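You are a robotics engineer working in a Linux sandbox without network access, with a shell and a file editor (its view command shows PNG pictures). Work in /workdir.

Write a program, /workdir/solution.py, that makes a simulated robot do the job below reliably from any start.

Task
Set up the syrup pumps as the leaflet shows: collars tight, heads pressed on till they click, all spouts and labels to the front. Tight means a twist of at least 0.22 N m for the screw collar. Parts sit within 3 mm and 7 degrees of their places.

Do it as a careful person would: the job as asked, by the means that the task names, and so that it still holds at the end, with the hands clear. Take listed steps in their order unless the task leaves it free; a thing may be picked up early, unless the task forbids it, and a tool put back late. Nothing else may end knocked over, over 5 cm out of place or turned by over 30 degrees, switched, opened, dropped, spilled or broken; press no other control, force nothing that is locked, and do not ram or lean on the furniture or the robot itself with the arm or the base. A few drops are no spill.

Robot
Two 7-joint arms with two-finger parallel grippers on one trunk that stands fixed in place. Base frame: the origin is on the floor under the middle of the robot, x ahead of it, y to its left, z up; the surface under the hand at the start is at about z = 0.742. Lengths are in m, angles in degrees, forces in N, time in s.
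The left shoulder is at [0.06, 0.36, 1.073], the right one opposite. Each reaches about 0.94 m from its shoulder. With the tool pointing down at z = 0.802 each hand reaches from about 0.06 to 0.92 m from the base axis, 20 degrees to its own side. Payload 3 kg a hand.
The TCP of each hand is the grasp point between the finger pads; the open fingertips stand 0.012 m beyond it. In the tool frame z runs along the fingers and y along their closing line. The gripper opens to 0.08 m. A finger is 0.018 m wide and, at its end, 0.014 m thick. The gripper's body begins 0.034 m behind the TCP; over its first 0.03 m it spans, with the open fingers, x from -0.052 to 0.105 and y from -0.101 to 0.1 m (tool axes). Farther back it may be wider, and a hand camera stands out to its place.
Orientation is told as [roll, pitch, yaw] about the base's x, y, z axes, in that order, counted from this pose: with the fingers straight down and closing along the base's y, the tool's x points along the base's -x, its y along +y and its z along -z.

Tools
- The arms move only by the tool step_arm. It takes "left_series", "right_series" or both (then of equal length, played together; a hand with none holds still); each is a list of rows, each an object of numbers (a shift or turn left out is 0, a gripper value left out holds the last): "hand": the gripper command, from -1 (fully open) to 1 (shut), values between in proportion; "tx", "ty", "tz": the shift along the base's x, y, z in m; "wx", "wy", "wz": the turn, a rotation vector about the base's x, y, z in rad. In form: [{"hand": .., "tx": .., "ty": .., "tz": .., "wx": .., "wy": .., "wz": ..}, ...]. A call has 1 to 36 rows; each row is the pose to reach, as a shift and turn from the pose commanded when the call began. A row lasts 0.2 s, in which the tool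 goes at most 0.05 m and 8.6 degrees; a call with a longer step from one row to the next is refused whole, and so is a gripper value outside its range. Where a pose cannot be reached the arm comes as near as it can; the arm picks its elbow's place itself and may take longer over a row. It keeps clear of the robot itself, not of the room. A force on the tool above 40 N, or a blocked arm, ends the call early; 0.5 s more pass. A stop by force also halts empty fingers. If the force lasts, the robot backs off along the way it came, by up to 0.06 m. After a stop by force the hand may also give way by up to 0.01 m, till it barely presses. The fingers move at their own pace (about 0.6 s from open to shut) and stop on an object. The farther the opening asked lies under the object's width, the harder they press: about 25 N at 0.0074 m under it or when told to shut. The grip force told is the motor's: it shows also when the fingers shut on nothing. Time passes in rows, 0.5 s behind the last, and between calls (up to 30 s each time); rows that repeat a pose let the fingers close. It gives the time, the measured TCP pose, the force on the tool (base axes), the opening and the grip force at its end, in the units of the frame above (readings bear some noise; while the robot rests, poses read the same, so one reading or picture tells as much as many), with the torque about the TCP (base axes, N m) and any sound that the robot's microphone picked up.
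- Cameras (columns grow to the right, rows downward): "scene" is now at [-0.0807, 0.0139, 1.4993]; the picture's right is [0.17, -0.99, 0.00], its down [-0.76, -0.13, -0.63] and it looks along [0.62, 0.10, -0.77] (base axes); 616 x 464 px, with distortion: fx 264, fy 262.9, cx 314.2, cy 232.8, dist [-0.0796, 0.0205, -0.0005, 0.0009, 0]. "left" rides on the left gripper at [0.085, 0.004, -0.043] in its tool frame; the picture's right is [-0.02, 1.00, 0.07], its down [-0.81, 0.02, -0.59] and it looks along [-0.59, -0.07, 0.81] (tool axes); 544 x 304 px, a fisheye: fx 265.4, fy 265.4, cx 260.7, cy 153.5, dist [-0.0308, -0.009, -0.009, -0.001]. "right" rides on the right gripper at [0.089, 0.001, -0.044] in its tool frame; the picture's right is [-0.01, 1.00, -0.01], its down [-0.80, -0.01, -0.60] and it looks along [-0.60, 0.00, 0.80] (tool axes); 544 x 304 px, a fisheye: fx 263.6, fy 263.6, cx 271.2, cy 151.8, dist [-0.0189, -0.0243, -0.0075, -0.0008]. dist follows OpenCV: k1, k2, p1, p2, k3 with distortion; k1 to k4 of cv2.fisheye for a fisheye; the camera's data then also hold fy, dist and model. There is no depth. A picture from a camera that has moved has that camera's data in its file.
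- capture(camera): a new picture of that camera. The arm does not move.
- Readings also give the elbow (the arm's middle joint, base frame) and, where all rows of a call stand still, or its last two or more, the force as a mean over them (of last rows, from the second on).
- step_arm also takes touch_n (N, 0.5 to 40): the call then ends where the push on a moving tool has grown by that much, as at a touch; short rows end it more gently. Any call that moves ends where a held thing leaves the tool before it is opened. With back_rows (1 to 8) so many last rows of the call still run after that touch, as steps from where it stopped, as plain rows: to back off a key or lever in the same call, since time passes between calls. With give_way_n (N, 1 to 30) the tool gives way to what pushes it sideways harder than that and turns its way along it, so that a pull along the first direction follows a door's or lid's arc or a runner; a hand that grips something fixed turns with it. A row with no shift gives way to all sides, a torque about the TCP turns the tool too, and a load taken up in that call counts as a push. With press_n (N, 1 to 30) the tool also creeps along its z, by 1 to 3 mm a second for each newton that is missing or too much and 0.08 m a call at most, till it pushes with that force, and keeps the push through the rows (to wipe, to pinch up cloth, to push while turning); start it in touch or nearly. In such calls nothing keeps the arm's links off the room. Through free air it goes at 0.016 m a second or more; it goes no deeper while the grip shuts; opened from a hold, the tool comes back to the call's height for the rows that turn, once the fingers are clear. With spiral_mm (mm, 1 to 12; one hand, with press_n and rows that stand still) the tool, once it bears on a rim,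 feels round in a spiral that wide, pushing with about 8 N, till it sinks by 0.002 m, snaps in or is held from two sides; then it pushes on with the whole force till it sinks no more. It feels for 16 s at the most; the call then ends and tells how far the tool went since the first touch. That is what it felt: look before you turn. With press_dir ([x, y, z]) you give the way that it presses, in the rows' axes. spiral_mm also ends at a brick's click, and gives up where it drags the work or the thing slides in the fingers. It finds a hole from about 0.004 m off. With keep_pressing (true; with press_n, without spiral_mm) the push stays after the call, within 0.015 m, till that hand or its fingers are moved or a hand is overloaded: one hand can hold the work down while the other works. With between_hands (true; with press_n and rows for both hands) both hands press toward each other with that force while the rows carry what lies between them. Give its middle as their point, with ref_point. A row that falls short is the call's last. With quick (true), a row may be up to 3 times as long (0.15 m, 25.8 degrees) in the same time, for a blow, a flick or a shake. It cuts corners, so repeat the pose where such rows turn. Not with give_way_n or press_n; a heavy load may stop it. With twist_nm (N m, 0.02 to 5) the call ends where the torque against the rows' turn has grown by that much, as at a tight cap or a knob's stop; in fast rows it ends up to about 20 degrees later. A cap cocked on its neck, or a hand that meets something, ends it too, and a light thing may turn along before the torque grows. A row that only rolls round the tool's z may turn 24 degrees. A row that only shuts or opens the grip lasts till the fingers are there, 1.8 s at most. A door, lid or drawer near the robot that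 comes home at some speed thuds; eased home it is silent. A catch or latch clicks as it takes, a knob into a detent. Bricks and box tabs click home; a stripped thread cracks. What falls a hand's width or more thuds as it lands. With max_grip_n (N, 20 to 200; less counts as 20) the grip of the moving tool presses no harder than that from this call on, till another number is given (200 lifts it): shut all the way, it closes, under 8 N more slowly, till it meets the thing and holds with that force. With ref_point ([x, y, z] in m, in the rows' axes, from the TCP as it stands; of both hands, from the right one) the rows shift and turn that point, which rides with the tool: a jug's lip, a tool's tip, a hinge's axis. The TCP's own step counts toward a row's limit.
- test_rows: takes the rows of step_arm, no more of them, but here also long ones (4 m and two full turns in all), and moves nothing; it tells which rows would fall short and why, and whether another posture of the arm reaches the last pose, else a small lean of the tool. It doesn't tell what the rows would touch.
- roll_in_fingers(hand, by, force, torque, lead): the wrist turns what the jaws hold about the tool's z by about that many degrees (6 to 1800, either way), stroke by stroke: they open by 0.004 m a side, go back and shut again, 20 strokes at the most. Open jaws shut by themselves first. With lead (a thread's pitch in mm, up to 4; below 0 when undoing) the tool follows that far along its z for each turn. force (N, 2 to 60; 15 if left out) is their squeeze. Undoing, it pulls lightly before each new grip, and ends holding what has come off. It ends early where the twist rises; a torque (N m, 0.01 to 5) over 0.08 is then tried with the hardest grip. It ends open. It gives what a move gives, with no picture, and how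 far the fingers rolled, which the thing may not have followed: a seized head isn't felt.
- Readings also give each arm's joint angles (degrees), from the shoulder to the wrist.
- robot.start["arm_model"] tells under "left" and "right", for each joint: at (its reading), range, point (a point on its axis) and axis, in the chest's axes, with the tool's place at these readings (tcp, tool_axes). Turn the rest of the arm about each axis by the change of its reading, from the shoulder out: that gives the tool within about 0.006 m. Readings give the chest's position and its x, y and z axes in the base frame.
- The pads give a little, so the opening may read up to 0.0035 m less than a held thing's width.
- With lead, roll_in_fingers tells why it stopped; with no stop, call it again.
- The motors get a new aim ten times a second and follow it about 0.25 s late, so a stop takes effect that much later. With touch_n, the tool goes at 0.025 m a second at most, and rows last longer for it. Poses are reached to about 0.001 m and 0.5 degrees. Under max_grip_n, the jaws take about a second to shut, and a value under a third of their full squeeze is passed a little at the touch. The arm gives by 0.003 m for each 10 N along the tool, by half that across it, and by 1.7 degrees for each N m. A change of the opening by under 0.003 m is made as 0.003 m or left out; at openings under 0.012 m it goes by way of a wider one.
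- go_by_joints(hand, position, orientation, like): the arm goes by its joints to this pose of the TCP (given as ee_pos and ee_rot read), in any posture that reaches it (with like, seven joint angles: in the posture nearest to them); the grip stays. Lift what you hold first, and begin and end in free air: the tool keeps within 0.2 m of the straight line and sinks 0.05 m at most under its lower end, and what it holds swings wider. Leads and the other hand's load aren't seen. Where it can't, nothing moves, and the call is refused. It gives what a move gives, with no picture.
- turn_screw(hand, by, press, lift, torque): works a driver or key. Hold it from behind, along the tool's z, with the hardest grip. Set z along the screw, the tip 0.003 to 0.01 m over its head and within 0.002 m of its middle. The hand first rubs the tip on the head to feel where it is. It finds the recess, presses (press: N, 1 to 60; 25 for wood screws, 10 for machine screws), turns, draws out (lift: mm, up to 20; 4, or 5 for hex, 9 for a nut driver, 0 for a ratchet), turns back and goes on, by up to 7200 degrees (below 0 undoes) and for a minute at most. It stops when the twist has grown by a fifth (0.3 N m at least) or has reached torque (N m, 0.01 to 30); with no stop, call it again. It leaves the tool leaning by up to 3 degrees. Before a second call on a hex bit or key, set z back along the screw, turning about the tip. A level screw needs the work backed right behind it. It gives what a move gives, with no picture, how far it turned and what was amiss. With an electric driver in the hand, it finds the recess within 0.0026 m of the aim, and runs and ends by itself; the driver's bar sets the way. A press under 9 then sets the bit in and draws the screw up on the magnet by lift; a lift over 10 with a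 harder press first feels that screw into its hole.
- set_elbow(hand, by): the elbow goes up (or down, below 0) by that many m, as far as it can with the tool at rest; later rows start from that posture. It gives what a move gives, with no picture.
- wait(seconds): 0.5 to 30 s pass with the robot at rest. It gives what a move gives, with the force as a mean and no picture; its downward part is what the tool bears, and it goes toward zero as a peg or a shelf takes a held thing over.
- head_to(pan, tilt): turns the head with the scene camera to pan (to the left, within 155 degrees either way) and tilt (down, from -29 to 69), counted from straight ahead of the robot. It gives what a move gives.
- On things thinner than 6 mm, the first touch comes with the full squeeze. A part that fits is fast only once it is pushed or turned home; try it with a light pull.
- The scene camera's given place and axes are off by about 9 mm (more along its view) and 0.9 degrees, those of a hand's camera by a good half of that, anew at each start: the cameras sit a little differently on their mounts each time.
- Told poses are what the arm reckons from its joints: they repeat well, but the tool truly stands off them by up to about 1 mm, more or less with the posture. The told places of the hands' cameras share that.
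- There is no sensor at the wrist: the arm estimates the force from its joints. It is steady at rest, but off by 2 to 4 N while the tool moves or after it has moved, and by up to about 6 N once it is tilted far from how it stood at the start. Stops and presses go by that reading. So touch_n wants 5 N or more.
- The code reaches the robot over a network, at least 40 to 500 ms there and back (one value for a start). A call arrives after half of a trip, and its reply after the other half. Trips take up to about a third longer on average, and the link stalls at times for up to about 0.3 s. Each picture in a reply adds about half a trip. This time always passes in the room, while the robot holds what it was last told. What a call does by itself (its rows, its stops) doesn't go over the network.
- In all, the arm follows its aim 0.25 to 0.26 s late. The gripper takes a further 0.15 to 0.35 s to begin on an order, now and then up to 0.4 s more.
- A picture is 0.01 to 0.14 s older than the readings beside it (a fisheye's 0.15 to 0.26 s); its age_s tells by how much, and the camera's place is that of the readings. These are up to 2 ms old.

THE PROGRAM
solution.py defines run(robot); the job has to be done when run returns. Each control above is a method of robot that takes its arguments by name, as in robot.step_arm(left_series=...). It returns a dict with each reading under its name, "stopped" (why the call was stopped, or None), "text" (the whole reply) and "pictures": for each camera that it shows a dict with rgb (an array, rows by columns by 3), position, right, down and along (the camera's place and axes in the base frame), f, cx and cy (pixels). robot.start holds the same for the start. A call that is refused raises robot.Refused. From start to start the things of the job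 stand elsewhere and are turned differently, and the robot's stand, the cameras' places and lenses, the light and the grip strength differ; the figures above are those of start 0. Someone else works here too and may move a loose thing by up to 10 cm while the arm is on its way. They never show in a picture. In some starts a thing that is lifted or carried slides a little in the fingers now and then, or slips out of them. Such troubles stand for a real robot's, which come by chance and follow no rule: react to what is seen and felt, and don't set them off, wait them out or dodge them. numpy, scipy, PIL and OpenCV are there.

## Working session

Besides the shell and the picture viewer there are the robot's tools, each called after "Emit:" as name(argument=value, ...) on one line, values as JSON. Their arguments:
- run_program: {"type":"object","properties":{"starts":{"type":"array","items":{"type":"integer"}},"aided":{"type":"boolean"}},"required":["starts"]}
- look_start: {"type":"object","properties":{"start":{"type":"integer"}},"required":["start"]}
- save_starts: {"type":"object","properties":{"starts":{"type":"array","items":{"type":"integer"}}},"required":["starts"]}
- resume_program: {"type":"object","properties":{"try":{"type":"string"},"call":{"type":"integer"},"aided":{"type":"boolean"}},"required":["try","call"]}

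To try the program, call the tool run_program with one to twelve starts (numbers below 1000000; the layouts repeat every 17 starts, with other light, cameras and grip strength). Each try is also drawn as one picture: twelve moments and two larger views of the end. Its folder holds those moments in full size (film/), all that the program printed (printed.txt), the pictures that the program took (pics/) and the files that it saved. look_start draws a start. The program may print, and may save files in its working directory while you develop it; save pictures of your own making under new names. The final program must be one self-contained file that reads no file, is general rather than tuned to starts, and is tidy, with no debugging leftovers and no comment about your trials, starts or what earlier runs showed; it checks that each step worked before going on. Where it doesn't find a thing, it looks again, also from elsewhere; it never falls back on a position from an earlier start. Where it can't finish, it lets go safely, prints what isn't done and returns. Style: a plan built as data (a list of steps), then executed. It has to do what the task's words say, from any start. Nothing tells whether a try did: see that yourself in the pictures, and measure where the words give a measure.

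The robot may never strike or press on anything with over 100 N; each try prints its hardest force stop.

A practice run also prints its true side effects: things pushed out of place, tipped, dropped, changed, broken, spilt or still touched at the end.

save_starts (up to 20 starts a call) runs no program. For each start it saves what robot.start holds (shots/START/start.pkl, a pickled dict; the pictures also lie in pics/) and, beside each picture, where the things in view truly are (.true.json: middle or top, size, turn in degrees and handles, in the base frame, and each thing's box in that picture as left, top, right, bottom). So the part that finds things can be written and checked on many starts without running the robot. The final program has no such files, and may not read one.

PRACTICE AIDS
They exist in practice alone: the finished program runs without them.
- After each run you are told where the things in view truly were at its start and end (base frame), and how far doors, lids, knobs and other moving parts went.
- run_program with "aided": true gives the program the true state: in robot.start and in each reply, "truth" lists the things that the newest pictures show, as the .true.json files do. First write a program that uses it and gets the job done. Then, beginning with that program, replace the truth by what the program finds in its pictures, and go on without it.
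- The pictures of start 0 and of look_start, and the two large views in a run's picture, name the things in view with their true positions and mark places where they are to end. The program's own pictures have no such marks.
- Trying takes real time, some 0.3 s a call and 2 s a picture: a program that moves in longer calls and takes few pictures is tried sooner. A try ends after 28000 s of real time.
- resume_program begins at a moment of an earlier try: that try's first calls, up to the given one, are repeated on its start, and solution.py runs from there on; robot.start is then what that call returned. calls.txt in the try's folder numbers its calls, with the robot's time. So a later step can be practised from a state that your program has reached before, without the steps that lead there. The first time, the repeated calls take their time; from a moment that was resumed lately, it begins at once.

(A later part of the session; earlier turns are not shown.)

```bash
cd /workdir && cat src/50_arm.py src/55_planning.py
```

```text
# ---------------------------------------------------------------------------------------------- arms

DOWN = pose(np.diag([-1.0, 1.0, -1.0]))
FULL_OPENING = 0.08
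ROW_TIME, ROW_TURN, MAX_ROWS = 0.2, 8.0, 36
TRAVEL_SPEED, NEAR_SPEED, TOUCH_SPEED = 0.2, 0.06, 0.015
LEAST_ELBOW_BEND, WRIST_MIDDLE = 30.0, -45.0


class Kinematics:
    """Forward and inverse kinematics of one arm, for many postures at a time. Joint angles are in rad."""

    def __init__(self, model, chest):
        self.zero = np.radians(model["at"])
        self.low, self.high = np.radians(model["range"]).T
        self.low[3] = max(self.low[3], np.radians(LEAST_ELBOW_BEND))
        self.points = apply(chest, model["point"])
        self.axes = unit(np.array(model["axis"]) @ chest[:3, :3].T)
        self.tool = chest @ pose(Rotation.from_matrix(np.transpose(model["tool_axes"])).as_matrix(), model["tcp"])

    def forward(self, joints):
        """The tool's rotation and position, and each joint's point and axis."""
        rotation, offset = np.tile(np.eye(3), (len(joints), 1, 1)), np.zeros((len(joints), 3))
        points, axes = [], []
        for angle, point, axis in zip((joints - self.zero).T, self.points, self.axes):
            points.append(rotation @ point + offset)
            axes.append(rotation @ axis)
            cross = np.cross(np.eye(3), axis)
            sine, cosine = np.sin(angle)[:, None, None], np.cos(angle)[:, None, None]
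            rotation = rotation @ (np.eye(3) + sine * cross + (1 - cosine) * (cross @ cross))
            offset = points[-1] - rotation @ point
        return (rotation @ self.tool[:3, :3], rotation @ self.tool[:3, 3] + offset,
                np.stack(points, 1), np.stack(axes, 1))

    def solve(self, targets):
        """Elbow-up postures for the poses, and the degrees that each has to spare (below 0: out of reach)."""
        targets = np.asarray(targets)
        wrist = targets[:, :3, 3] - 0.2 * targets[:, :3, 2] - self.points[0]
        joints = np.tile(np.radians([0.0, 15, 0, 115, 0, 50, WRIST_MIDDLE]), (len(targets), 1))
        joints[:, 0] = np.arctan2(wrist[:, 1], np.maximum(wrist[:, 0], 0.1)) * self.axes[0, 2]
        freedom = np.array([1, 1, 0.25, 1, 1, 1])
        for _ in range(30):
            rotation, position, points, axes = self.forward(joints)
            error = np.hstack([targets[:, :3, 3] - position, 0.3 * (targets[:, :3, 2] - rotation[:, :, 2])])
            slopes = np.concatenate([np.cross(axes, position[:, None] - points),
                                     0.3 * np.cross(axes, rotation[:, None, :, 2])], 2)[:, :6] * freedom[:, None]
            step = np.linalg.solve(slopes @ slopes.transpose(0, 2, 1) + 2e-4 * np.eye(6), slopes @ error[..., None])
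            step = step[..., 0] * freedom
            step *= np.minimum(1, 0.4 / np.maximum(np.abs(step).max(1, keepdims=True), 1e-9))
            joints[:, :6] = np.clip(joints[:, :6] + step, self.low[:6], self.high[:6])
        rotation, _, _, axes = self.forward(joints)
        have, want = rotation[:, :, 0], targets[:, :3, 0]
        joints[:, 6] += np.arctan2(np.einsum("ni,ni->n", np.cross(have, want), axes[:, 6]),
                                   np.einsum("ni,ni->n", have, want))
        spare = np.degrees(np.minimum(joints - self.low, self.high - joints).min(1))
        return joints, np.where(np.linalg.norm(error, axis=1) < 1 * MM, spare, -99.0)

    def sweep(self, first, second, count=24):
        """The tool's poses while the joints go straight from one posture to another."""
        return np.array([pose(*both) for both in zip(*self.forward(np.linspace(first, second, count))[:2])])

    def heading_change(self, first, second):
        """How far the tool turns about the vertical in that sweep."""
        rotations = Rotation.from_matrix(self.sweep(first, second)[:, :3, :3])
        return np.degrees((rotations[1:] * rotations[:-1].inv()).as_rotvec()[:, 2].sum())


def glide(start, end, speed, spin=0.0):
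    """One pose per row from start to end; of the ways round the vertical, the one nearest to spin is taken."""
    x, y, z, w = Rotation.from_matrix(end[:3, :3] @ start[:3, :3].T).as_quat()
    yaw = np.degrees(2 * np.arctan2(z, w)) if np.hypot(z, w) > 0.05 * np.hypot(x, y) else 0.0
    yaw += 360 * round((spin - yaw) / 360)
    lean = twist_between(start, turn(Z, -yaw) @ end)[3:]
    travel = end[:3, 3] - start[:3, 3]
    count = max(1, int(np.ceil(max(np.linalg.norm(travel) / (speed * ROW_TIME),
                                   np.hypot(yaw, np.degrees(np.linalg.norm(lean))) / ROW_TURN))))
    return [pose(turn(Z, yaw * t)[:3, :3] @ Rotation.from_rotvec(lean * t).as_matrix() @ start[:3, :3],
                 start[:3, 3] + travel * t) for t in np.arange(1, count + 1) / count]


class Link:
    """The robot's calls, with its latest readings and a count of the clicks that it has heard."""

    def __init__(self, robot):
        self.robot = robot
        self.readings = dict(robot.start)
        self.clicks = 0

    def call(self, name, **arguments):
        try:
            reply = getattr(self.robot, name)(**arguments)
        except self.robot.Refused as refusal:
            raise Refusal(f"{name} was refused: {refusal}") from refusal
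        self.readings.update(reply)
        self.clicks += any(sound in str(reply.get("heard")) for sound in ("snap", "click"))
        return reply


class Arm:
    """One arm with its gripper and camera.

    aim is the pose from which the next rows count; load is the part that it holds, and grip how it holds it."""

    def __init__(self, link, side):
        start = link.readings
        chest = pose(Rotation.from_matrix(np.transpose(start["chest axes"])).as_matrix(), start["chest position"])
        self.link, self.side = link, side
        self.kinematics = Kinematics(start["arm_model"][side], chest)
        self.mount = Mount()
        self.told_camera = inverse(self.pose) @ View(start["pictures"][side], self.mount, self.pose, 0).told
        self.shoulder = self.kinematics.points[0]
        self.outward = np.sign(self.shoulder[1])
        self.home = self.parking_place(0.0)
        self.aim = self.pose
        self.load = self.grip = self.partner = None

    def parking_place(self, aside):
        """A pose close to the shoulder, this far toward the arm's own side."""
        return shift(self.shoulder + (np.sqrt(0.27 ** 2 - aside ** 2), aside * self.outward, 0.07)) @ DOWN

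    def reading(self, name):
        return np.asarray(self.link.readings[f"{self.side}_{name}"], float)

    @property
    def pose(self):
        rotation = Rotation.from_euler("xyz", self.reading("ee_rot"), degrees=True).as_matrix()
        return pose(rotation, self.reading("ee_pos")) @ DOWN

    @property
    def joints(self):
        return np.radians(self.reading("joint angles"))

    @property
    def opening(self):
        return float(self.reading("width"))

    @property
    def camera(self):
        """The camera's pose in the tool frame."""
        return self.told_camera @ self.mount.error

    def spare(self, tools):
        """The degrees that the joints have to spare at each pose; below 0 out of reach or at the other arm's home."""
        apart = np.linalg.norm(np.asarray(tools)[:, :2, 3] - self.partner.home[:2, 3], axis=1)
        return np.where(apart > 0.28, self.kinematics.solve(tools)[1], -99.0)

    def viewpoint(self, target, distance, yaw, lean):
        """The tool pose that puts the target in the middle of the picture."""
        tool = turn(Z, yaw) @ turn(Y, lean) @ DOWN
        return shift(target - apply(tool @ self.camera, distance * Z)) @ tool

    def picture(self):
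        reply = self.link.call("capture", camera=self.side)
        return View(reply["pictures"][self.side], self.mount, self.pose, self.opening)

    def route(self, target, speed):
        """Rows straight to the target, turning the way that the wrist's range allows."""
        spin = 0.0
        if gap_between(self.pose, target)[1] > 20:
            spin = self.kinematics.heading_change(self.joints, self.kinematics.solve([target])[0][0])
        return glide(self.pose, target, speed, spin)

    def command(self, name, **arguments):
        """Makes a call that moves this arm. The load goes along, and has to be there afterwards."""
        reply = self.link.call(name, **arguments)
        self.aim = self.pose
        if self.load is not None:
            self.load.pose = self.pose @ inverse(self.grip.tool)
            if "left the tool" in (reply["stopped"] or "") or self.opening < 0.6 * self.grip.width - 2.5 * MM:
                kind, self.load = self.load.kind, None
                raise Trouble(f"the {kind} has slipped out of the fingers")
        return reply

    def follow(self, poses, opening=None, **options):
        """Plays the poses as rows; returns the last reply, which tells whether something stopped them."""
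        hand = {} if opening is None else {"hand": float(np.clip(1 - 2 * opening / FULL_OPENING, -1, 1))}
        for first in range(0, len(poses), MAX_ROWS):
            chunk = poses[first:first + MAX_ROWS]
            rows = [dict(zip(("tx", "ty", "tz", "wx", "wy", "wz"), twist_between(self.aim, p).tolist()), **hand)
                    for p in chunk]
            reply = self.command("step_arm", **{f"{self.side}_series": rows}, **options)
            distance, angle = gap_between(self.pose, chunk[-1])
            if reply["stopped"] or distance > 0.01:
                break
            if distance < 2 * MM and angle < 1.5 and "press_n" not in options:
                self.aim = nudged(chunk[-1], 0.35 * twist_between(chunk[-1], self.pose))
        return reply

    def check_arrival(self, target, reply):
        distance, angle = gap_between(self.pose, target)
        if distance > 6 * MM or angle > 4:
            raise Trouble(f"the {self.side} arm did not arrive: {reply['stopped'] or 'it fell short'}")

    def move(self, target, speed=NEAR_SPEED, **options):
        """Moves straight to the target."""
        distance, angle = gap_between(self.pose, target)
        if distance > 0.2 * MM or angle > 0.3:
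            self.check_arrival(target, self.follow([*self.route(target, speed), target], **options))

    def hop(self, target, posture):
        """Goes to the target by the joints, which keeps the elbow in its place, or else straight."""
        angles = Rotation.from_matrix((target @ DOWN)[:3, :3]).as_euler("xyz", degrees=True)
        try:
            self.check_arrival(target, self.command("go_by_joints", hand=self.side, position=target[:3, 3].tolist(),
                                                    orientation=angles.tolist(), like=np.degrees(posture).tolist()))
        except Refusal:
            self.move(target, TRAVEL_SPEED)

    def creep(self, target):
        """Moves among the things, and stops at an unforeseen touch."""
        self.move(target, touch_n=9)

    def feel(self, target, force=5.5):
        """Moves toward the target till the tool or its load touches something; returns whether it did."""
        return bool(self.follow(self.route(target, TOUCH_SPEED), touch_n=force)["stopped"])

    def press_down(self, force, rows=10, **options):
        self.follow([self.aim] * rows, press_n=force, press_dir=[0, 0, -1], **options)

    def set_opening(self, opening):
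        self.follow([self.aim] * 2, opening)

    def mean_torque(self, count):
        """The torque on the tool about the vertical, as the mean of several readings."""
        return np.mean([self.link.call("wait", seconds=0.5)[f"{self.side}_ft_torque"][2] for _ in range(count)])


# ---------------------------------------------------------------------------------------------- grasp planning

def directions(axis, first, angles):
    return [apply(turn(axis, angle), first) for angle in angles]


# Where each kind can be held: the point between the pads (mm), the closing directions, the width (mm), how far
# the point lies beyond the TCP (mm), a cost, and how far above its seat the part is let go in this grip (mm;
# inf: the grip is no good for seating it).
GRIPS = {
    "trough": [((x, 0, 14), [X], 3, 6.5, 2, 0) for x in (-24.4, 24.4)]
    + [((0, y, 13), [X], 51.8, 7.5, 0, 0) for y in (-BAY_PITCH / 2, BAY_PITCH / 2)],
    "plate": [((0, 0, 24), [Y], 51.6, 5, 0, 0), ((0, 0, 33), [X], 5.2, 7.5, 2, 6.5)]
    + [((0, 0, z), [Y], 51.6, depth, 1, 0) for z in (10, 18.6) for depth in (10.7, 13)],
    "bottle": [((0, 0, 119.5), [X, Y], 56, -30, 0, 0), ((0, 0, 112), directions(Z, Y, (0, 45, 90, 135)), 32.2, 5, 2, 0)]
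    + [((s * 16 * axis[1], s * 16 * axis[0], 82), [axis], 56, 4, 1, 0) for axis in (X, Y) for s in (-1, 1)],
    "stem": [((0, 0, 132), directions(Z, Y, range(0, 180, 30)), 14.6, 2, 0, 0)],
    "collar": [((0, 0, z), directions(Z, Y, range(0, 180, 30)), 43.6, 7, 0, 0) for z in (16, 4.6)],
    "head": [((0, 0, 23.3), [Y], 33, 2, 0, 0), ((0, 0, 23.3), directions(Z, Y, (-35, 35)), 33, 2, 1, 0)]
    + [((x, 0, 18), directions(X, Y, (0, 75, 105)), 7.4, 5, 2, np.inf) for x in (-40, -58)],
}
LEAST_GAP, LEAST_ROOM, AWKWARD = 3.5 * MM, 1.2 * MM, 6.0


@dataclass(eq=False)
class Grip:
    """A way to hold a part. tool is the TCP's pose in the part's frame."""
    tool: np.ndarray
    width: float
    cost: float = 0.0
    drop: float = 0.0


@dataclass
class Leg:
    """One arm takes the part in this grip and brings it to this pose."""
    arm: Arm
    grip: Grip
    place: np.ndarray


def clearance(tool, opening, cloud):
    """How near the gripper comes to the cloud, up to 20 mm."""
    local = apply(inverse(tool), cloud)
    local = local[(local[:, 2] < 0.032) & (np.abs(local[:, :2]).max(1) < 0.135)]
    return gripper_shape(round(opening / MM)).distance(local).min(initial=0.02)


def gripper_cloud(tools, opening=FULL_OPENING):
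    """Points all over the gripper, for one pose or for each of many."""
    tools = np.asarray(tools)
    return gripper_shape(round(opening / MM)).cloud @ tools[..., :3, :3].swapaxes(-1, -2) + tools[..., None, :3, 3]


@lru_cache(None)
def grips_of(kind, scale):
    """Each listed way to hold the part, from every direction in which the gripper gets there."""
    cloud, grips = scale * shape_of(kind).cloud, []
    for point, axes, width, depth, cost, drop in GRIPS[kind]:
        for axis, side, tilt in itertools.product(axes, (0, 180), range(0, 360, 15)):
            tool = (shift(np.array(point) * MM * scale) @ swing(Y, axis) @ turn(Z, side) @ turn(Y, tilt) @ DOWN
                    @ shift(-depth * MM * Z))
            grip = Grip(tool, width * MM * scale, cost, drop * MM)
            if clearance(tool, grip.width + 2 * LEAST_GAP, cloud) > 2 * MM:
                grips.append(grip)
    return grips


class Planner:
    """Chooses the arm and the grip for bringing a part somewhere, with a change of grip on the way if need be."""

    def __init__(self, world, arms):
        self.world, self.arms = world, arms

    def costs(self, part, places, grips, aloft=False):
        """How awkward it is for each arm to hold the part at each place in each grip (inf: impossible)."""
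        table, cloud = self.world.table, self.world.cloud(but=[part])
        tools = (np.array(places)[:, None] @ np.array([grip.tool for grip in grips])).reshape(-1, 4, 4)
        openings = np.tile([grip.width + 2 * LEAST_GAP for grip in grips], len(places))
        lowest = [part.at(place).to_base(part.shape.corners)[:, 2].min() for place in places]
        lifts = np.repeat(np.maximum(table + 0.195 - np.array(lowest), 0.02), len(grips))
        _, firsts, copies = np.unique(np.column_stack([tools.reshape(-1, 16), openings]).round(4) + 0.0, axis=0,
                                      return_index=True, return_inverse=True)
        tools, openings, lifts = tools[firsts], openings[firsts], lifts[firsts]
        costs = np.full((len(self.arms), len(tools)), np.inf)
        for cost, arm in zip(costs, self.arms):
            inward = -arm.outward * tools[:, 1, 2]
            tried = np.flatnonzero((tools[:, 2, 2] < 0.1) & (inward > (0.45 if aloft else -0.8)))
            lifted = tools[tried] + lifts[tried, None, None] * (shift(Z) - pose())
            spare = np.min([arm.spare(poses) for poses in (tools[tried], lifted, tools[tried] @ shift(-0.06 * Z))], 0)
            cost[tried] = np.where(spare > 4, 1.5 * rises(spare, 30, 4), np.inf)
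        for i in np.flatnonzero(np.isfinite(costs).any(0)):
            above_table = gripper_cloud(tools[i], openings[i])[:, 2].min() > table + 0.5 * MM
            room = clearance(tools[i], openings[i], cloud) if above_table else 0.0
            lean = 0.0 if aloft else angle_between(tools[i, :3, 2], -Z)
            costs[:, i] += 2 * rises(room, 10 * MM, 0) ** 2 + lean / 12 if room > LEAST_ROOM else np.inf
        costs += 4 * ~self.world.off_the_walls(tools)
        return costs[:, copies.ravel()].reshape(len(self.arms), len(places), len(grips))

    def seating_costs(self, part, goals, grips):
        """As costs, for the poses at which the part is let go."""
        costs = np.full((len(self.arms), len(goals), len(grips)), np.inf)
        for drop in {grip.drop for grip in grips} - {np.inf}:
            same = [i for i, grip in enumerate(grips) if grip.drop == drop]
            costs[..., same] = self.costs(part, [shift(drop * Z) @ goal for goal in goals], [grips[i] for i in same])
        return costs

    def direct(self, grips, costs, places):
        """The cheapest single leg, if there is one."""
        arm, place, grip = np.unravel_index(costs.argmin(), costs.shape)
        return [Leg(self.arms[arm], grips[grip], places[place])] if np.isfinite(costs.min()) else []

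    def handed_over(self, part, grips, taking, leaving, places):
        """The cheapest two legs with a handover in the air between them, if there are any."""
        firsts, seconds = (np.argsort(cost.min((0, 1)))[:min(60, np.isfinite(cost.min((0, 1))).sum())]
                           for cost in (taking, leaving))
        if not len(firsts) or not len(seconds):
            return []
        stops = [shift((0.5, 0, self.world.table + 0.36)) @ turn(Z, yaw) @ pose(rotation)
                 @ shift(-part.scale * part.shape.middle)
                 for rotation in Rotation.create_group("I").as_matrix() for yaw in (0, 25, 50)]
        giving = self.costs(part, stops, [grips[i] for i in firsts], aloft=True) + taking[..., firsts]
        getting = self.costs(part, stops, [grips[i] for i in seconds], aloft=True) + leaving.min(1)[:, None, seconds]
        room = np.array([[clearance(grips[j].tool, grips[j].width + 4 * LEAST_GAP,
                                    gripper_cloud(grips[i].tool, grips[i].width + 2 * LEAST_GAP))
                          for j in seconds] for i in firsts])
        totals = giving[..., None] + getting[::-1, :, None] + np.where(room > 4 * MM, -150 * room, np.inf)
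        if np.isinf(totals.min()):
            return []
        giver, stop, first, second = np.unravel_index(totals.argmin(), totals.shape)
        place = places[leaving[1 - giver, :, seconds[second]].argmin()]
        return [Leg(self.arms[giver], grips[firsts[first]], stops[stop]),
                Leg(self.arms[1 - giver], grips[seconds[second]], place)]

    def legs(self, part, goals):
        """The legs to one of the goals, or else to a place on the table where the part can be taken anew.

        Also returns whether they end at a goal."""
        grips = grips_of(part.kind, part.scale)
        own = np.array([grip.cost for grip in grips])
        taking = self.costs(part, [part.pose], grips) + own
        seating = self.seating_costs(part, goals, grips)
        if (taking + seating).min() < AWKWARD:
            return self.direct(grips, taking + seating, goals), True
        rests = self.world.free_places(part)
        resting = self.costs(part, rests, grips)
        onward = (resting + own + seating.min(1, keepdims=True)).min((0, 2), keepdims=True)
        if (taking + resting + onward).min() < (2 * taking + seating).min() - 2:
            return self.direct(grips, taking + resting + onward, rests), False
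        legs = (self.direct(grips, taking + seating, goals)
                or self.handed_over(part, grips, taking, seating + own, goals))
        if legs:
            return legs, True
        legs = (self.handed_over(part, grips, taking, resting + own + onward, rests)
                or self.direct(grips, taking + resting, rests))
        if not legs:
            raise Trouble(f"the fingers can't get at the {part.kind}")
        return legs, False

    def opening_for(self, part, tool, width):
        """The opening that leaves the fingers most room, both toward the part and toward other things."""
        cloud = self.world.cloud(but=[part])
        openings = [min(width + 2 * gap, FULL_OPENING) for gap in (LEAST_GAP, 5 * MM, 7 * MM, 9 * MM)]
        return max(openings, key=lambda opening: min((opening - width) / 2, clearance(tool, opening, cloud)))
```

```bash
cd /workdir && cat src/60_rig.py
```

```text
# ---------------------------------------------------------------------------------------------- moving and looking

# The things to find, with how many there are of each, in the order in which they are best told apart.
INVENTORY = (("bottle", 3), ("stand", 1), ("holder", 1), ("board", 1), ("trough", 1), ("plate", 3), ("stem", 3),
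             ("collar", 3), ("head", 3))

# Views as (how far to the arm's own side the target lies, distance, yaw, lean): of the table, and round the rack.
OVERVIEWS = ((0.08, 0.44, 20, 15), (0.33, 0.42, 0, 5))
RACK_VIEWS = ((0, 0.29, -30, 12), (0, 0.25, 75, 22), (0, 0.31, 155, 18), (0.29, 0.40, 165, 18), (0.29, 0.36, 80, 28))
LONGEST_HOP = 0.45
TABLE_MIDDLE = (0.57, 0.07, NOMINAL_TABLE)
REBOUND = 0.8 * MM      # how far the tool rests above a surface after it has touched it


class Rig:
    """Both arms: moves them over the things, one at a time, and looks with their cameras."""

    def __init__(self, robot):
        self.link = Link(robot)
        self.world = World()
        self.arms = [Arm(self.link, side) for side in SIDES]
        self.planner = Planner(self.world, self.arms)
        for arm, partner in zip(self.arms, reversed(self.arms)):
            arm.partner = partner

    def park(self, but=None):
        for arm in self.arms:
            if arm is not but and gap_between(arm.pose, arm.home)[0] > 0.02:
                self.travel(arm, arm.home, alone=False)

    def leeway(self, arm, tools):
        """How far the gripper and its load are above everything else at each of the poses."""
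        points = gripper_cloud(tools)
        if arm.load is not None:
            load = [arm.load.at(tool @ inverse(arm.grip.tool)).to_base(arm.load.shape.cloud[::5]) for tool in tools]
            points = np.concatenate([points, load], axis=1)
        return self.world.headroom(points, but=[arm.load]).min(1)

    def skyway(self, arm, target):
        """Poses from above the tool to above the target that pass over everything, as level as the reach allows."""
        way = np.array([arm.pose, *arm.route(target, TRAVEL_SPEED)])
        straight, needed = way[:, 2, 3].copy(), way[:, 2, 3] - self.leeway(arm, way)
        apart = np.abs(np.arange(len(way)) - np.arange(len(way))[:, None])
        for slope in (0, 0.01, 0.025):
            way[:, 2, 3] = np.maximum(straight, (needed - slope * apart).max(1))
            if arm.kinematics.solve(way[[0, -1]])[1].min() > 0:
                break
        return way

    def travel(self, arm, target, opening=None, alone=True):
        """Goes up, across in as few hops as stay above everything, and down to the target."""
        if alone:
            self.park(but=arm)
        way, here = self.skyway(arm, target), 0
        postures, spare = arm.kinematics.solve(way)
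        arm.move(way[0])
        while here < len(way) - 1:
            here = next((i for i in range(len(way) - 1, here + 1, -1)
                         if spare[i] > 0 and gap_between(arm.pose, way[i])[0] < LONGEST_HOP
                         and self.leeway(arm, arm.kinematics.sweep(arm.joints, postures[i])).min() > -0.01), here + 1)
            arm.hop(way[here], postures[here])
        if opening is not None and abs(opening - arm.opening) > 2 * MM:
            arm.set_opening(opening)
        among_things = max(-self.leeway(arm, [target])[0], 0)
        if arm.pose[2, 3] > target[2, 3] + among_things + 0.02:
            arm.move(shift(among_things * Z) @ target, TRAVEL_SPEED / 2)
        if arm.pose[2, 3] > target[2, 3] + 2 * MM:
            arm.creep(target)

    def tour(self, centre, stops):
        """Pictures by both hands from the stops round the centre pose, drawn in where they are out of reach."""
        views = []
        for arm, (aside, distance, yaw, lean) in itertools.product(self.arms, stops):
            target = apply(centre, (0, arm.outward * aside, 0.01))
            tool = arm.viewpoint(target, distance, -arm.outward * yaw, lean)
            tools = [shift(unit((arm.shoulder - target) * (1, 1, 0)) * back) @ tool for back in np.arange(0, 0.3, 0.02)]
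            free = self.world.headroom(gripper_cloud(tools)).min(1) > -0.03
            for index in np.flatnonzero(free & (arm.spare(tools) > 8))[:1]:
                self.travel(arm, tools[index], FULL_OPENING)
                views.append(arm.picture())
        return views

    def look(self, points, earlier=(), but=(), facing=None):
        """A close, clear picture of the points from another side than the earlier ones, or of a face with this normal."""
        middle, others = points.mean(0), self.world.bodies(but=but)
        nearest = max(0.17, 2.3 * np.linalg.norm(points - middle, axis=1).max())
        sample = points[::len(points) // 16 + 1]
        options = []
        for arm in self.arms:
            tools = np.array([[arm.viewpoint(middle, nearest + more, yaw, lean) for more in np.arange(0, 0.25, 0.025)]
                              for yaw in range(0, 360, 20) for lean in (-16, 0, 16)])
            free = self.world.headroom(gripper_cloud(tools)[..., ::4, :]).min(-1) > 0
            free &= self.world.off_the_walls(tools)
            free[free] = arm.spare(tools[free]) > 12
            for tool in (row[usable.argmax()] for row, usable in zip(tools, free) if usable.any()):
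                eye = (tool @ arm.camera)[:3, 3]
                seen = np.mean(np.min([body.entry(eye, sample) for body in others], axis=0) > 0.98)
                news = min([rises(angle_between(eye - middle, view.eye - middle), 0, 55) for view in earlier] + [1])
                square = 1.0 if facing is None else unit(eye - middle) @ facing - 0.3
                effort = gap_between(arm.pose, tool)[0] + gap_between(arm.pose, tool)[1] / 1000
                options.append(((seen + 0.02) * news * square / np.linalg.norm(eye - middle) / (1 + effort), arm, tool))
        if not options:
            raise Trouble("no hand gets a view of the place")
        _, arm, tool = max(options, key=lambda option: option[0])
        self.travel(arm, tool, FULL_OPENING)
        return arm.picture()

    def looks(self, points, count, but=(), earlier=()):
        """The earlier views and so many more."""
        views = list(earlier)
        for _ in range(count):
            views.append(self.look(points, views, but))
        return views

    def find_rack(self):
        """Finds the rack and the leaflet from high up; returns the pictures."""
        world, views = self.world, []
        for aside in ((0, 0, 0), (0.08, 0.06, 0), (-0.08, -0.06, 0)):
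            views += self.tour(shift(np.add(TABLE_MIDDLE, aside)), OVERVIEWS)
            learn_table_tint(views, world.table)
            world.find_table(views)
            trials = [trial.at(trial.pose @ turn(Z, spin)) for trial in world.candidates("rack", views, 4)
                      for spin in (0, 180)]
            merits = [np.mean(sorted(fit(trial.at(trial.pose), [view], [], FREE_SLACK, (20, 14, 10, 8, 6, 4, 3, 3))
                                     for view in views)[-2:]) for trial in trials]
            if trials and max(merits) > 0.28:
                world.known = [trials[np.argmax(merits)]]
                calibrate(world, views, world.known, (20, 14, 10, 7, 5))
                world.known += world.find_leaflet(views)
                for arm in self.arms:
                    arm.home = arm.parking_place(np.clip(0.5 - abs(world.known[0].middle - arm.shoulder)[1], 0, 0.2))
                return views
        raise Trouble("the rack is not in sight")

    def touch_rack(self):
        """Finds the table's height by touching the floor of the rack's tray with the fingertips."""
        world, rack = self.world, self.world.bodies("rack")[0]
        spots = [rack.at(rack.pose @ shift(np.array([TRAY_X, y, FLOOR]) * MM * rack.scale)).pose for y in (-40, 0, 40)]
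        tools = [shift(FINGERTIP * MM * Z) @ spot @ turn(Z, yaw) @ DOWN for spot in spots for yaw in (0, 180)]
        options = [(min(spare / 30, 1) + 50 * clearance(shift(-5 * MM * Z) @ tool, 0, world.cloud(but=[rack])), arm, tool)
                   for arm in self.arms for spare, tool in zip(arm.spare(tools), tools)]
        _, arm, tool = max(options, key=lambda option: option[0])
        self.travel(arm, shift(15 * MM * Z) @ tool, opening=0)
        if not arm.feel(shift(-15 * MM * Z) @ tool):
            raise Trouble("the rack's floor was not felt")
        world.resize(1, arm.pose[2, 3] - tool[2, 3] - REBOUND)
        world.table_slack = 0.001 * MM
        arm.move(shift(30 * MM * Z) @ tool)

    def take_stock(self, views, inventory=INVENTORY):
        """Finds the things of the inventory, looking again from other places while a part is missing."""
        world, rack = self.world, self.world.bodies("rack")[0]
        for aside in ((0, 0, 0), (-0.1, 0, 0), (0.1, 0, 0)):
            if any(aside):
                views = views + self.tour(rack.pose @ shift(aside), RACK_VIEWS[2:] + OVERVIEWS)
            missing = [kind for kind, count in inventory if not world.gather(kind, count, views) and kind in GRIPS]
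            if not missing:
                break
        for kind in PRINTS:
            if len(world.bodies(kind)) == 3:
                world.tell_flavours(world.bodies(kind), views)

    def survey(self):
        """Finds everything on the table and calibrates the cameras on the way."""
        world = self.world
        views = self.find_rack()
        racks = world.bodies("rack")
        views += self.tour(racks[0].pose, RACK_VIEWS)
        calibrate(world, views, racks, (12, 8, 6, 4, 3))
        for arm in self.arms:
            arm.mount.known = True
        calibrate(world, views, racks, (3, 3, 2, 2))
        for kind, count in INVENTORY[:2]:
            world.gather(kind, count, views)
        self.touch_rack()
        calibrate(world, views, racks, (8, 6, 4, 3, 3, 2, 2, 2))
        world.known = racks + (world.find_leaflet(views) or world.bodies("leaflet"))
        world.find_table(views)
        self.take_stock(views)

    def read_order(self):
        """The flavours from left to right as the leaflet shows them."""
        world, rack, views = self.world, self.world.bodies("rack")[0], []
        for _ in range(5):
            leaflets = world.bodies("leaflet")
            if leaflets:
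                panel = leaflet_panel(leaflets[0], 5, 7).reshape(-1, 3)
                views.append(self.look(panel, views, leaflets, apply(pose(leaflets[0].pose[:3, :3]), (-0.88, 0, 0.48))))
                order = read_leaflet(leaflets[0], views[-1])
                if order:
                    return order
            views.append(self.look(rack.to_base(box((200, 330), (0, 400), (0, 150)) * MM), views, leaflets, -X))
            world.known = world.bodies(but=leaflets)
            world.known += world.find_leaflet(views) or leaflets
        raise Trouble("the leaflet can't be read")

    def search_for(self, part, views, radius):
        """Looks for a lost part within the radius of its last place."""
        world = self.world
        spot = np.array([*part.middle[:2], world.table])
        if radius < 0.2:
            views = views + self.looks(spot + lathe((radius, 0.02), (radius / 2, 0.02), sides=8), 4, but=[part])
        else:
            views = self.tour(world.bodies("rack")[0].pose @ shift((0.1 - radius / 4) * X), RACK_VIEWS + OVERVIEWS)
        region = np.clip([spot[:2] - radius, spot[:2] + radius], *WORK_AREA)
        trials = world.stock_places(part.kind, views, [part]) + world.candidates(part.kind, views, 12, region, [part])
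        for found in world.best_of(trials, views, but=[part]):
            part.pose = found.pose

    def locate(self, part):
        """Measures the part where it was last seen, or else searches in ever wider rounds; returns close views."""
        world = self.world
        for radius in (0.13, 0.3, 0.8, None):
            views = self.looks(world.open_points(part), 2, but=[part])
            if part.steady and world.confirm(part, views):
                return views
            views = self.looks(world.open_points(part), 2, but=[part], earlier=views)
            if world.remeasure(part, views):
                return views
            if radius and not part.fast:
                self.search_for(part, views, radius)
        raise Trouble(f"the {part.kind} is not to be found")

    def find_print(self, part, views):
        """Turns the model's front to the part's label or lettering, looking at face after face till that is clear."""
        faces, others = faces_of(part), self.world.bodies(but=[part])
        unvisited = [face for face in faces if face.pose[2, 0] < 0.5]
        while True:
            scores = {face: print_score(face, views, others) for face in faces}
            best, second = sorted(faces, key=lambda face: -scores[face])[:2]
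            if scores[best] > scores[second] + 0.3 or not unvisited:
                part.pose = best.pose
                return
            face = max(unvisited, key=scores.get)
            unvisited.remove(face)
            views = views + [self.look(face.to_base(print_patches(part)[0]), (), [part], -face.pose[:3, 0])]
```

```bash
cd /workdir && cat src/70_handling.py src/80_plan.py; cat dev/log.py
```

```text
# ---------------------------------------------------------------------------------------------- handling

@dataclass(frozen=True)
class Seat:
    """How a kind of part sits on the thing under it. Lengths are in mm."""
    base: str
    x: float
    z: float
    spins: tuple        # turns about the vertical that leave it right
    rim: float          # how far above the seat it can first meet something
    leeway: float       # up to this height above the seat it has gone in


ANY_SPIN = tuple(range(0, 360, 30))
SEATS = {
    "trough": Seat("rack", TRAY_X, FLOOR, (0, 180), 8, 2.7),
    "plate": Seat("rack", SLOT_X, FLOOR, (0,), 14, 4),
    "bottle": Seat("rack", POCKET_X, FLOOR, (0,), 33, 4),
    "stem": Seat("bottle", 0, 11, ANY_SPIN, 109, 4),
    "collar": Seat("stem", 0, 103, ANY_SPIN, 60, 3),
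    "head": Seat("stem", 0, 144, (0,), 17, 8.5),
}
STEM_TOP, THREAD_PITCH, THREAD_TRAVEL = 155.0, 3.0, 7.0
PLACE_TOLERANCE, ANGLE_TOLERANCE, TIGHT = 3 * MM, 7.0, 0.22
SPIRAL_FORCE, CLICK_FORCE = 8, 30

# The offsets (mm) from which a part feels for its seat, one after the other.
OFFSETS = ((0, 0, 0), (0, 0, 0), (0, 3, 0), (0, -3, 0), (3, 0, 0), (-3, 0, 0))
IN_HAND_SLACK = np.array([1 * MM, 0.02 * MM, 1 * MM, 0.002, 0.05, 0.002])


class Hands:
    """Takes parts, seats them, screws and presses."""

    def __init__(self, rig):
        self.rig, self.world, self.planner = rig, rig.world, rig.planner
        self.origin = None      # where the latest part was taken

    def seat_pose(self, kind, base, bay):
        """Where the part belongs: upright on its base, and turned like the rack."""
        seat, rack = SEATS[kind], self.world.bodies("rack")[0]
        y = BAYS[bay] if base.kind == "rack" else 0.0
        point = base.to_base(np.array([seat.x, y, seat.z]) * MM)
        if base.kind == "stem":
            point[:2] = base.to_base(SEATS["head"].z * MM * Z)[:2]
        return pose(rack.pose[:3, :3], point)

    def sits(self, part, goal):
        """Whether the part is in its seat."""
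        seat, offset = SEATS[part.kind], part.pose[:3, 3] - goal[:3, 3]
        if seat.spins == ANY_SPIN:
            offset = part.to_base(part.shape.high * Z) - part.at(goal).to_base(part.shape.high * Z)
            angle = angle_between(part.pose[:3, 2], Z)
        else:
            angle = min(gap_between(part.pose, goal @ turn(Z, spin))[1] for spin in seat.spins)
        return (np.linalg.norm(offset[:2]) < PLACE_TOLERANCE and -10 * MM < offset[2] < seat.leeway * MM
                and angle < ANGLE_TOLERANCE)

    @staticmethod
    def standoff(part, tool):
        """The shift back along the tool that brings the fingertips clear of the part."""
        local = apply(inverse(tool), part.to_base(part.shape.cloud))
        return shift((local[np.abs(local[:, 0]) < 0.03, 2].min(initial=0.0) - (FINGERTIP + 12) * MM) * Z)

    @staticmethod
    def shut(part, arm, grip):
        """Shuts the fingers on the part, which they centre and square up."""
        arm.set_opening(0)
        if not grip.width - 4.5 * MM < arm.opening < grip.width + 2.5 * MM:
            raise Trouble(f"the fingers did not close on the {part.kind}")
        slip = (inverse(part.pose @ grip.tool) @ arm.pose)[:3, 3] * (1, 0, 1)
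        arm.load, arm.grip = part, replace(grip, tool=grip.tool @ shift(slip))

    def take(self, part, arm, grip):
        """Takes the part, after a look from just above it that it is still there."""
        back = self.standoff(part, part.pose @ grip.tool)
        opening = self.planner.opening_for(part, part.pose @ grip.tool, grip.width)
        self.rig.travel(arm, part.pose @ grip.tool @ back, opening)
        if not self.world.confirm(part, [arm.picture()], least=CONFIRMED / 2):
            raise Trouble(f"the {part.kind} is no longer where it was")
        self.origin = part.pose
        arm.creep(part.pose @ grip.tool)
        self.shut(part, arm, grip)

    def hand_over(self, first, second):
        """Passes the load from the arm of the first leg to that of the second."""
        giver, taker, part = first.arm, second.arm, first.arm.load
        self.rig.travel(giver, first.place @ giver.grip.tool)
        self.measure_load(giver, giver.picture())
        giver.move(first.place @ giver.grip.tool)
        tool = part.pose @ second.grip.tool
        self.rig.travel(taker, tool @ shift(-0.08 * Z), second.grip.width + 4 * LEAST_GAP, alone=False)
        taker.creep(tool)
        self.shut(part, taker, second.grip)
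        self.let_go(giver)
        giver.move(giver.pose @ shift(-0.05 * Z))

    def measure_load(self, arm, view):
        """Finds how the load lies in the fingers, where it may have slid or swung."""
        part, tool, others = arm.load, arm.pose, self.world.bodies(but=[arm.load])
        lever = np.eye(6)
        lever[:3, 3:] = np.cross(part.pose[:3, 3] - tool[:3, 3], np.eye(3))
        spread = lever @ np.kron(np.eye(2), tool[:3, :3]) * IN_HAND_SLACK
        if part.kind == "head":
            spread[:, [3, 5]] *= 15
        merits = {}
        for angle, reaches in [(0, NEAR)] + [(angle, FAR) for angle in (0, -15, 15, -35, 35)]:
            seen = part.at(tool @ turn(Y, angle) @ inverse(tool) @ part.pose)
            merit = fit(seen, [view], others, spread @ spread.T, reaches, stray=0.1 * MM)
            merits[seen] = merit - 0.03 * (reaches is FAR) - abs(angle) / 300
        seen = max(merits, key=merits.get)
        if merits[seen] < CONFIRMED or table_shows_through(seen, [view], others):
            raise Trouble(f"the {part.kind} is not to be seen in the fingers")
        part.pose = seen.pose
        arm.grip = replace(arm.grip, tool=inverse(part.pose) @ tool)

    def lower(self, arm, goal):
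        """Lowers the load till it sits at the goal, feeling round in a spiral where it bears on a rim."""
        part, seat = arm.load, SEATS[arm.load.kind]
        deep_enough = goal[2, 3] + seat.leeway * MM * part.scale + arm.grip.drop / 1.5
        height = seat.rim * MM * part.scale + 12 * MM
        self.rig.travel(arm, shift(height * Z) @ goal @ arm.grip.tool)
        for offset in OFFSETS:
            self.measure_load(arm, arm.picture())
            seated = shift(np.multiply(offset, MM)) @ goal @ arm.grip.tool
            if clearance(shift(arm.grip.drop * Z) @ seated, arm.grip.width, self.world.cloud(but=[part])) < -2 * MM:
                raise Trouble(f"the {part.kind} has slid too far in the fingers")
            arm.creep(shift(height * Z) @ seated)
            if arm.feel(shift((arm.grip.drop or -2 * MM) * Z) @ seated) and part.pose[2, 3] > deep_enough:
                arm.press_down(SPIRAL_FORCE, rows=3, spiral_mm=4)
            if part.pose[2, 3] < deep_enough:
                return
            arm.move(shift(6 * MM * Z) @ arm.pose)
            height = part.pose[2, 3] - goal[2, 3]
        raise Trouble(f"the {part.kind} does not go into its seat")

    def let_go(self, arm):
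        """Opens the fingers and draws them back from the load."""
        part, arm.load = arm.load, None
        arm.set_opening(self.planner.opening_for(part, arm.pose, max(arm.opening, arm.grip.width)))
        arm.move(arm.pose @ self.standoff(part, arm.pose))

    def put_down(self, arm):
        """Puts the load back where it was taken or on a free place, or else on whatever is under it."""
        part, arm.grip = arm.load, replace(arm.grip, drop=0.0)
        places = [self.origin, *self.world.free_places(part)]
        costs = self.planner.costs(part, places, [arm.grip])[self.rig.arms.index(arm), :, 0]
        costs[0] -= 2
        with suppress(Trouble):
            if np.isfinite(costs.min()):
                self.lower(arm, places[costs.argmin()])
                self.let_go(arm)
            else:
                self.rig.travel(arm, shift((places[1] - part.pose)[:3, 3] * (1, 1, 0)) @ arm.pose)
        if arm.load is not None:
            arm.feel(shift((self.world.table - arm.pose[2, 3]) * Z) @ arm.pose)
            self.let_go(arm)

    def bring(self, part, goal):
        """Brings the part to its seat, or to where it can be taken in a better grip. A head is pressed on at once."""
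        legs, seated = self.planner.legs(part, [goal @ turn(Z, spin) for spin in SEATS[part.kind].spins])
        self.take(part, legs[0].arm, legs[0].grip)
        if len(legs) > 1:
            self.hand_over(*legs)
        arm, clicks = legs[-1].arm, self.rig.link.clicks
        if not seated:
            arm.grip = replace(arm.grip, drop=0.0)
        self.lower(arm, legs[-1].place)
        if seated and part.kind == "head":
            arm.press_down(CLICK_FORCE)
            part.fast = self.rig.link.clicks > clicks
        self.let_go(arm)
        part.steady = seated and part.kind != "head"
        if part.kind != "head" or part.fast:
            part.pose = pose(legs[-1].place[:3, :3], (*part.pose[:2, 3], legs[-1].place[2, 3]))

    @staticmethod
    def upright_tool(arm, point):
        """The pose straight down at the point that leaves the wrist in the middle of its range."""
        tools = [shift(point) @ turn(Z, yaw) @ DOWN for yaw in range(0, 360, 15)]
        return tools[np.argmin(np.abs(np.degrees(arm.kinematics.solve(tools)[0][:, 6]) - WRIST_MIDDLE))]

    def stand_over(self, point, opening):
        """Brings the TCP of the handier arm to the point, straight from above; returns that arm."""
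        arm = max(self.rig.arms, key=lambda arm: arm.spare([self.upright_tool(arm, point)])[0])
        self.rig.travel(arm, self.upright_tool(arm, point), opening)
        return arm

    @staticmethod
    def run_down(arm, point):
        """Rolls the collar between the fingers till the twist rises."""
        for _ in range(10):
            arm.move(pose(arm.pose[:3, :3], point + THREAD_PITCH * MM / 2 * Z))
            reply = arm.command("roll_in_fingers", hand=arm.side, by=180, force=15, torque=0.4, lead=THREAD_PITCH)
            if reply["stopped"]:
                return
        raise Trouble("the collar's thread does not take")

    @staticmethod
    def wind_up(arm):
        """Grips the collar and turns it on bit by bit; returns whether the twist, read at rest, is safely tight."""
        start, opening, slack, twists = arm.aim, arm.opening, arm.mean_torque(12), []
        arm.set_opening(0)
        for angle in range(9, 46, 4):
            arm.follow([start @ turn(Z, part) for part in range(angle - 3 if twists else 1, angle + 1)])
            twists.append(arm.mean_torque(8) - slack)
            tight = twists[-1] > TIGHT + 0.14 or sum(twists[-3:]) > 3 * (TIGHT + 0.08)
            if tight:
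                break
        arm.set_opening(opening)
        return tight

    def tighten(self, collar, stem):
        """Runs the collar down its thread and winds it tight, with the palm just above the stem."""
        point = stem.to_base(STEM_TOP * MM * Z) - (PALM - 2) * MM * Z
        point[:2] = (point + collar.middle)[:2] / 2
        opening = 2 * collar.shape.high[0] * collar.scale + 12 * MM
        arm = self.stand_over(point + THREAD_PITCH * MM / 2 * Z, opening)
        self.run_down(arm, point)
        collar.fast = stem.fast = True
        height = self.seat_pose("collar", stem, 0)[2, 3] - THREAD_TRAVEL * MM * collar.scale
        collar.pose = shift((*point[:2], height))
        arm.set_opening(opening)
        arm.move(self.upright_tool(arm, point))
        if not self.wind_up(arm):
            raise Trouble("the collar does not come tight")

    def press(self, head):
        """Presses on the head with the shut fingertips; returns the height at which its top then stands."""
        top = head.to_base(head.shape.high * Z) + FINGERTIP * MM * Z
        arm, clicks = self.stand_over(top + 12 * MM * Z, opening=0), self.rig.link.clicks
        tool = arm.aim
        if not arm.feel(shift(-22 * MM * Z) @ tool):
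            raise Trouble("the head was not felt")
        arm.press_down(CLICK_FORCE)
        head.fast = self.rig.link.clicks > clicks
        arm.move(tool)
        arm.feel(shift(-25 * MM * Z) @ tool)
        height = arm.pose[2, 3] - FINGERTIP * MM - REBOUND
        arm.move(tool)
        return height


# ---------------------------------------------------------------------------------------------- the plan

ATTEMPTS = 10


@dataclass(frozen=True)
class Step:
    action: str         # the Job method that does it
    kind: str
    bay: int = 1        # counted from the left
    flavour: str = None

    def __str__(self):
        return f"{self.action} the {self.flavour + ' ' if self.flavour else ''}{self.kind} (bay {self.bay + 1})"


def make_plan(order):
    """The leaflet's steps, for the flavours in this order from left to right."""
    plan = [Step("seat", "trough")]
    plan += [Step("seat", kind, bay, flavour) for kind in ("plate", "bottle") for bay, flavour in enumerate(order)]
    plan += [Step("seat", "stem", bay) for bay in range(3)]
    plan += [Step(action, "collar", bay) for bay in range(3) for action in ("seat", "tighten")]
    plan += [Step(action, "head", bay) for bay in range(3) for action in ("seat", "press")]
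    return plan


class Job:
    """Carries out the steps of a plan, each with its check and its retries."""

    def __init__(self, rig):
        self.rig, self.world, self.hands = rig, rig.world, Hands(rig)
        self.chosen = {}

    def part(self, kind, bay, flavour=None):
        """The part that is meant for this bay; of parts that are alike, the one nearest to the robot goes first."""
        if kind == "rack":
            return self.world.bodies("rack")[0]
        if (kind, bay) not in self.chosen:
            free = [body for body in self.world.bodies(kind, but=self.chosen.values()) if body.flavour == flavour]
            if not free:
                raise Trouble(f"no {kind} was found for bay {bay + 1}")
            self.chosen[kind, bay] = min(free, key=lambda body: body.middle[0])
        return self.chosen[kind, bay]

    def goal(self, step):
        """Where the step's part belongs, after a fresh look at its base if that may have moved."""
        base = self.part(SEATS[step.kind].base, step.bay)
        if not base.steady:
            self.rig.locate(base)
        return self.hands.seat_pose(step.kind, base, step.bay)

    def seat(self, step):
        part = self.part(step.kind, step.bay, step.flavour)
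        goal, views = self.goal(step), self.rig.locate(part)
        if part.kind in PRINTS:
            self.rig.find_print(part, views)
        if self.hands.sits(part, goal):
            return True
        if part.fast:
            raise Trouble(f"the {part.kind} is fast, but not in its place")
        self.hands.bring(part, goal)
        return False

    def tighten(self, step):
        bottle, stem, collar = (self.part(kind, step.bay) for kind in ("bottle", "stem", "collar"))
        self.hands.tighten(collar, stem)
        stem.steady = False
        views = self.rig.locate(stem)
        for part in (bottle, collar):
            self.world.remeasure(part, views)
        return True

    def press(self, step):
        head = self.part("head", step.bay)
        if not head.fast:
            self.rig.locate(head)
            home = head.at(self.goal(step)).to_base(head.shape.high * Z)[2]
            head.fast = self.hands.press(head) < home + 2.5 * MM or head.fast
            head.steady = False
        return head.fast

    def recover(self, step):
        """Frees the hands, and trusts no place that the step may have changed."""
        for kind in (step.kind, SEATS[step.kind].base):
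            if (kind, step.bay) in self.chosen:
                self.chosen[kind, step.bay].steady = False
        self.free_hands()

    def free_hands(self):
        for arm in self.rig.arms:
            with suppress(Trouble):
                if arm.load is not None:
                    self.hands.put_down(arm)
                else:
                    arm.set_opening(min(arm.opening + 8 * MM, FULL_OPENING))

    def carry_out(self, step):
        """Whether the step got done."""
        for _ in range(ATTEMPTS):
            try:
                if getattr(self, step.action)(step):
                    return True
            except Trouble as trouble:
                print(f"{step}: {trouble}")
                self.recover(step)
        return False

    def execute(self, plan):
        """Does the steps in their order and returns those that are not done."""
        for index, step in enumerate(plan):
            if not self.carry_out(step):
                return plan[index:]
        return []


def run(robot):
    rig = Rig(robot)
    rig.survey()
    left = Job(rig).execute(make_plan(rig.read_order()))
    rig.park()
    print("Not done: " + "; ".join(map(str, left)) if left else "All steps are done.")


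# ---- development logging
import re, pickle, time, traceback
np.set_printoptions(suppress=True, precision=4, linewidth=200)
LOG = []; TRUTH = {}; _out = open('log.txt', 'w'); _print = print; SNAPS = []
def note(*a): _print(f'[{len(LOG)}]', *a, file=_out, flush=True)
def print(*a): note('##', *a); _print(*[str(x)[:150] for x in a])
def _err(b):
    c = [t for t in TRUTH.get('t') or [] if t['name'].endswith(b.kind) and (not b.flavour or b.flavour in t['name'])]
    if not c: return ''
    t = min(c, key=lambda t: np.linalg.norm(b.middle - t['centre'])); per = {'trough': 180, 'stem': 1e-9, 'collar': 1e-9}.get(b.kind, 360)
    return 'err %.1f %.1f %.1f yaw %.0f tilt %.0f/%.0f' % (*(b.middle - t['centre']) * 1e3, (heading(-b.pose[:3, 1]) - t['yaw'] + per / 2) % per - per / 2, angle_between(b.pose[:3, 2], Z), t['tilt'])
def _wrap(owner, name, after=None, before=None):
    old = globals()[name] if owner is None else getattr(owner, name)
    def new(*a, **k):
        if before: before(*a, **k)
        r = old(*a, **k)
        if after: after(r, *a, **k)
        return r
    globals().__setitem__(name, new) if owner is None else setattr(owner, name, new)
def _called(r, s, name, **k):
    d = dict(r)
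    if d.get('pictures'): d['pictures'] = {c: {**p, 'rgb': cv2.imencode('.png', np.asarray(p['rgb'], np.uint8))[1]} for c, p in d['pictures'].items()}
    d.pop('arm_model', None); d['text'] = '\n'.join(l for l in d['text'].split('\n') if not l.startswith(('left', 'right', 'chest', 'head pan', 't:', 'truth')))
    LOG.append((name, k, d))
    if name == 'capture': TRUTH['t'] = r.get('truth')
    h = k.get('hand') or ('left' if 'left_series' in k else 'right')
    if d['text'].strip() and name not in ('capture', 'wait'): note('   ', name, h, np.array(r[h + '_ee_pos']), 'F', r[h + '_wrist_force'], re.sub(r' \(.*asked; the commanded.*got', ' touch', d['text']).replace('\n', ' | ')[:110])
_wrap(Link, 'call', _called)
_wrap(Arm, 'picture', lambda v, a: setattr(v, 'call', len(LOG)))
M = []; _wrap(None, 'fit', lambda r, *a, **k: M.append(round(r, 2)))
def _snap(tag, w, part, views): SNAPS.append((len(LOG), tag, [(b.kind, b.flavour, b.pose, b.scale, b.steady, b.fast) for b in w.known], w.known.index(part) if part in w.known else None, [v.call for v in views], {k: w.known.index(b) for j in JOBS for k, b in j.chosen.items()}, len(STEPS) - 1))
def _soft(owner, name, text, views):
    old = getattr(owner, name)
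    def new(s, *a, **k):
        part = a[0].load if isinstance(a[0], Arm) else a[0]; p0 = part.pose; _snap(name, getattr(s, 'world', s), part, views(*a)); M.clear(); r = None
        try:
            r = old(s, *a, **k); return r
        finally: note('  ', name, r if r is not None else '', text(part), 'moved %.1f %.1f' % (gap_between(p0, part.pose)[0] * 1e3, gap_between(p0, part.pose)[1]), _err(part))
    setattr(owner, name, new)
_m = lambda p: ' '.join(map(str, M[:3])) + (f' max {max(M)}' if len(M) > 3 else '')
_wrap(None, 'print_score', lambda r, *a: M.append(round(r, 2))); _wrap(None, 'table_shows_through', lambda r, *a: r and note('   table shows through'))
_soft(World, 'confirm', _m, lambda b, v: v); _soft(World, 'remeasure', _m, lambda b, v: v); _soft(Hands, 'measure_load', _m, lambda a, v: [v]); _soft(Rig, 'find_print', lambda p: ' '.join(map(str, M[-4:])), lambda b, v: v)
_soft(Rig, 'search_for', lambda p: '', lambda b, v, r: v); _wrap(Rig, 'search_for', lambda r, s, p, *a: note('   ->', p.middle.round(3)))
_wrap(Planner, 'legs', lambda r, s, p, *a, **k: note('   legs', [(l.arm.side, round(l.grip.width * 1e3), l.grip.cost, 'lean', round(angle_between((l.place @ l.grip.tool)[:3, 2], -Z)), l.place[:3, 3].round(3).tolist()) for l in r[0]], r[1], 'from', p.middle.round(3)))
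JOBS = []; STEPS = []; _wrap(Job, '__init__', lambda r, s, rig: JOBS.append(s))
def _step(s, step): STEPS.append(step); _snap('step', s.world, None, []); note('STEP', step, 't', round(s.rig.link.readings['t']), 'cpu', round(time.process_time()))
_wrap(Job, 'carry_out', before=_step); _wrap(Job, 'recover', lambda r, s, step: (_snap('recovered', s.world, None, []), note('   recovered')))
_wrap(Hands, 'lower', lambda r, s, a, g: note('   lowered', ((a.load.pose - g)[:3, 3] * 1e3).round(1)))
_wrap(Arm, 'mean_torque', lambda r, a, n: note('   torque', round(r, 2), a.opening))
_call = Link.call
def _refusable(s, name, **k):
    try: return _call(s, name, **k)
    except Refusal as e: REFUSED.append(len(LOG)); note('   REFUSED', k.get('hand'), np.round(k.get('position', 0), 2), str(e)[:90]); raise
Link.call = _refusable; REFUSED = []
RIGS = []; _wrap(Rig, '__init__', lambda r, s, robot: RIGS.append(s))
def _surveyed(r, s):
    w = s.world; T = {}
    for n, k, d in LOG:
        for t in d.get('truth') or []: T[t['name'], tuple(np.round(t['centre'], 2))] = t
    TRUTH['t'] = list(T.values()); note('table', round(w.table, 4), [t['foot_top_z'][0] for t in T.values() if 'bottle' in t['name']][:1], 'scale', round(w.scale, 3)); _snap('survey', w, None, [])
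    for b in w.known: note('  ', b.flavour or '', b.kind, b.middle.round(3), _err(b))
_wrap(Rig, 'survey', _surveyed)
_run = run
def run(robot):
    try: _run(robot)
    except Exception: print(traceback.format_exc()[-140:]); note(traceback.format_exc())
    finally:
        r = RIGS[0]; note('END cpu', round(time.process_time()))
        pickle.dump({'start': dict(robot.start), 'log': LOG, 'snaps': SNAPS, 'world': (r.world.table, r.world.scale, r.world.outline, r.world.bare), 'homes': [a.home for a in r.arms], 'refused': REFUSED, 'mounts': {a.side: (a.mount.error, a.mount.table_tint) for a in r.arms}}, open('log.pkl', 'wb'))
```

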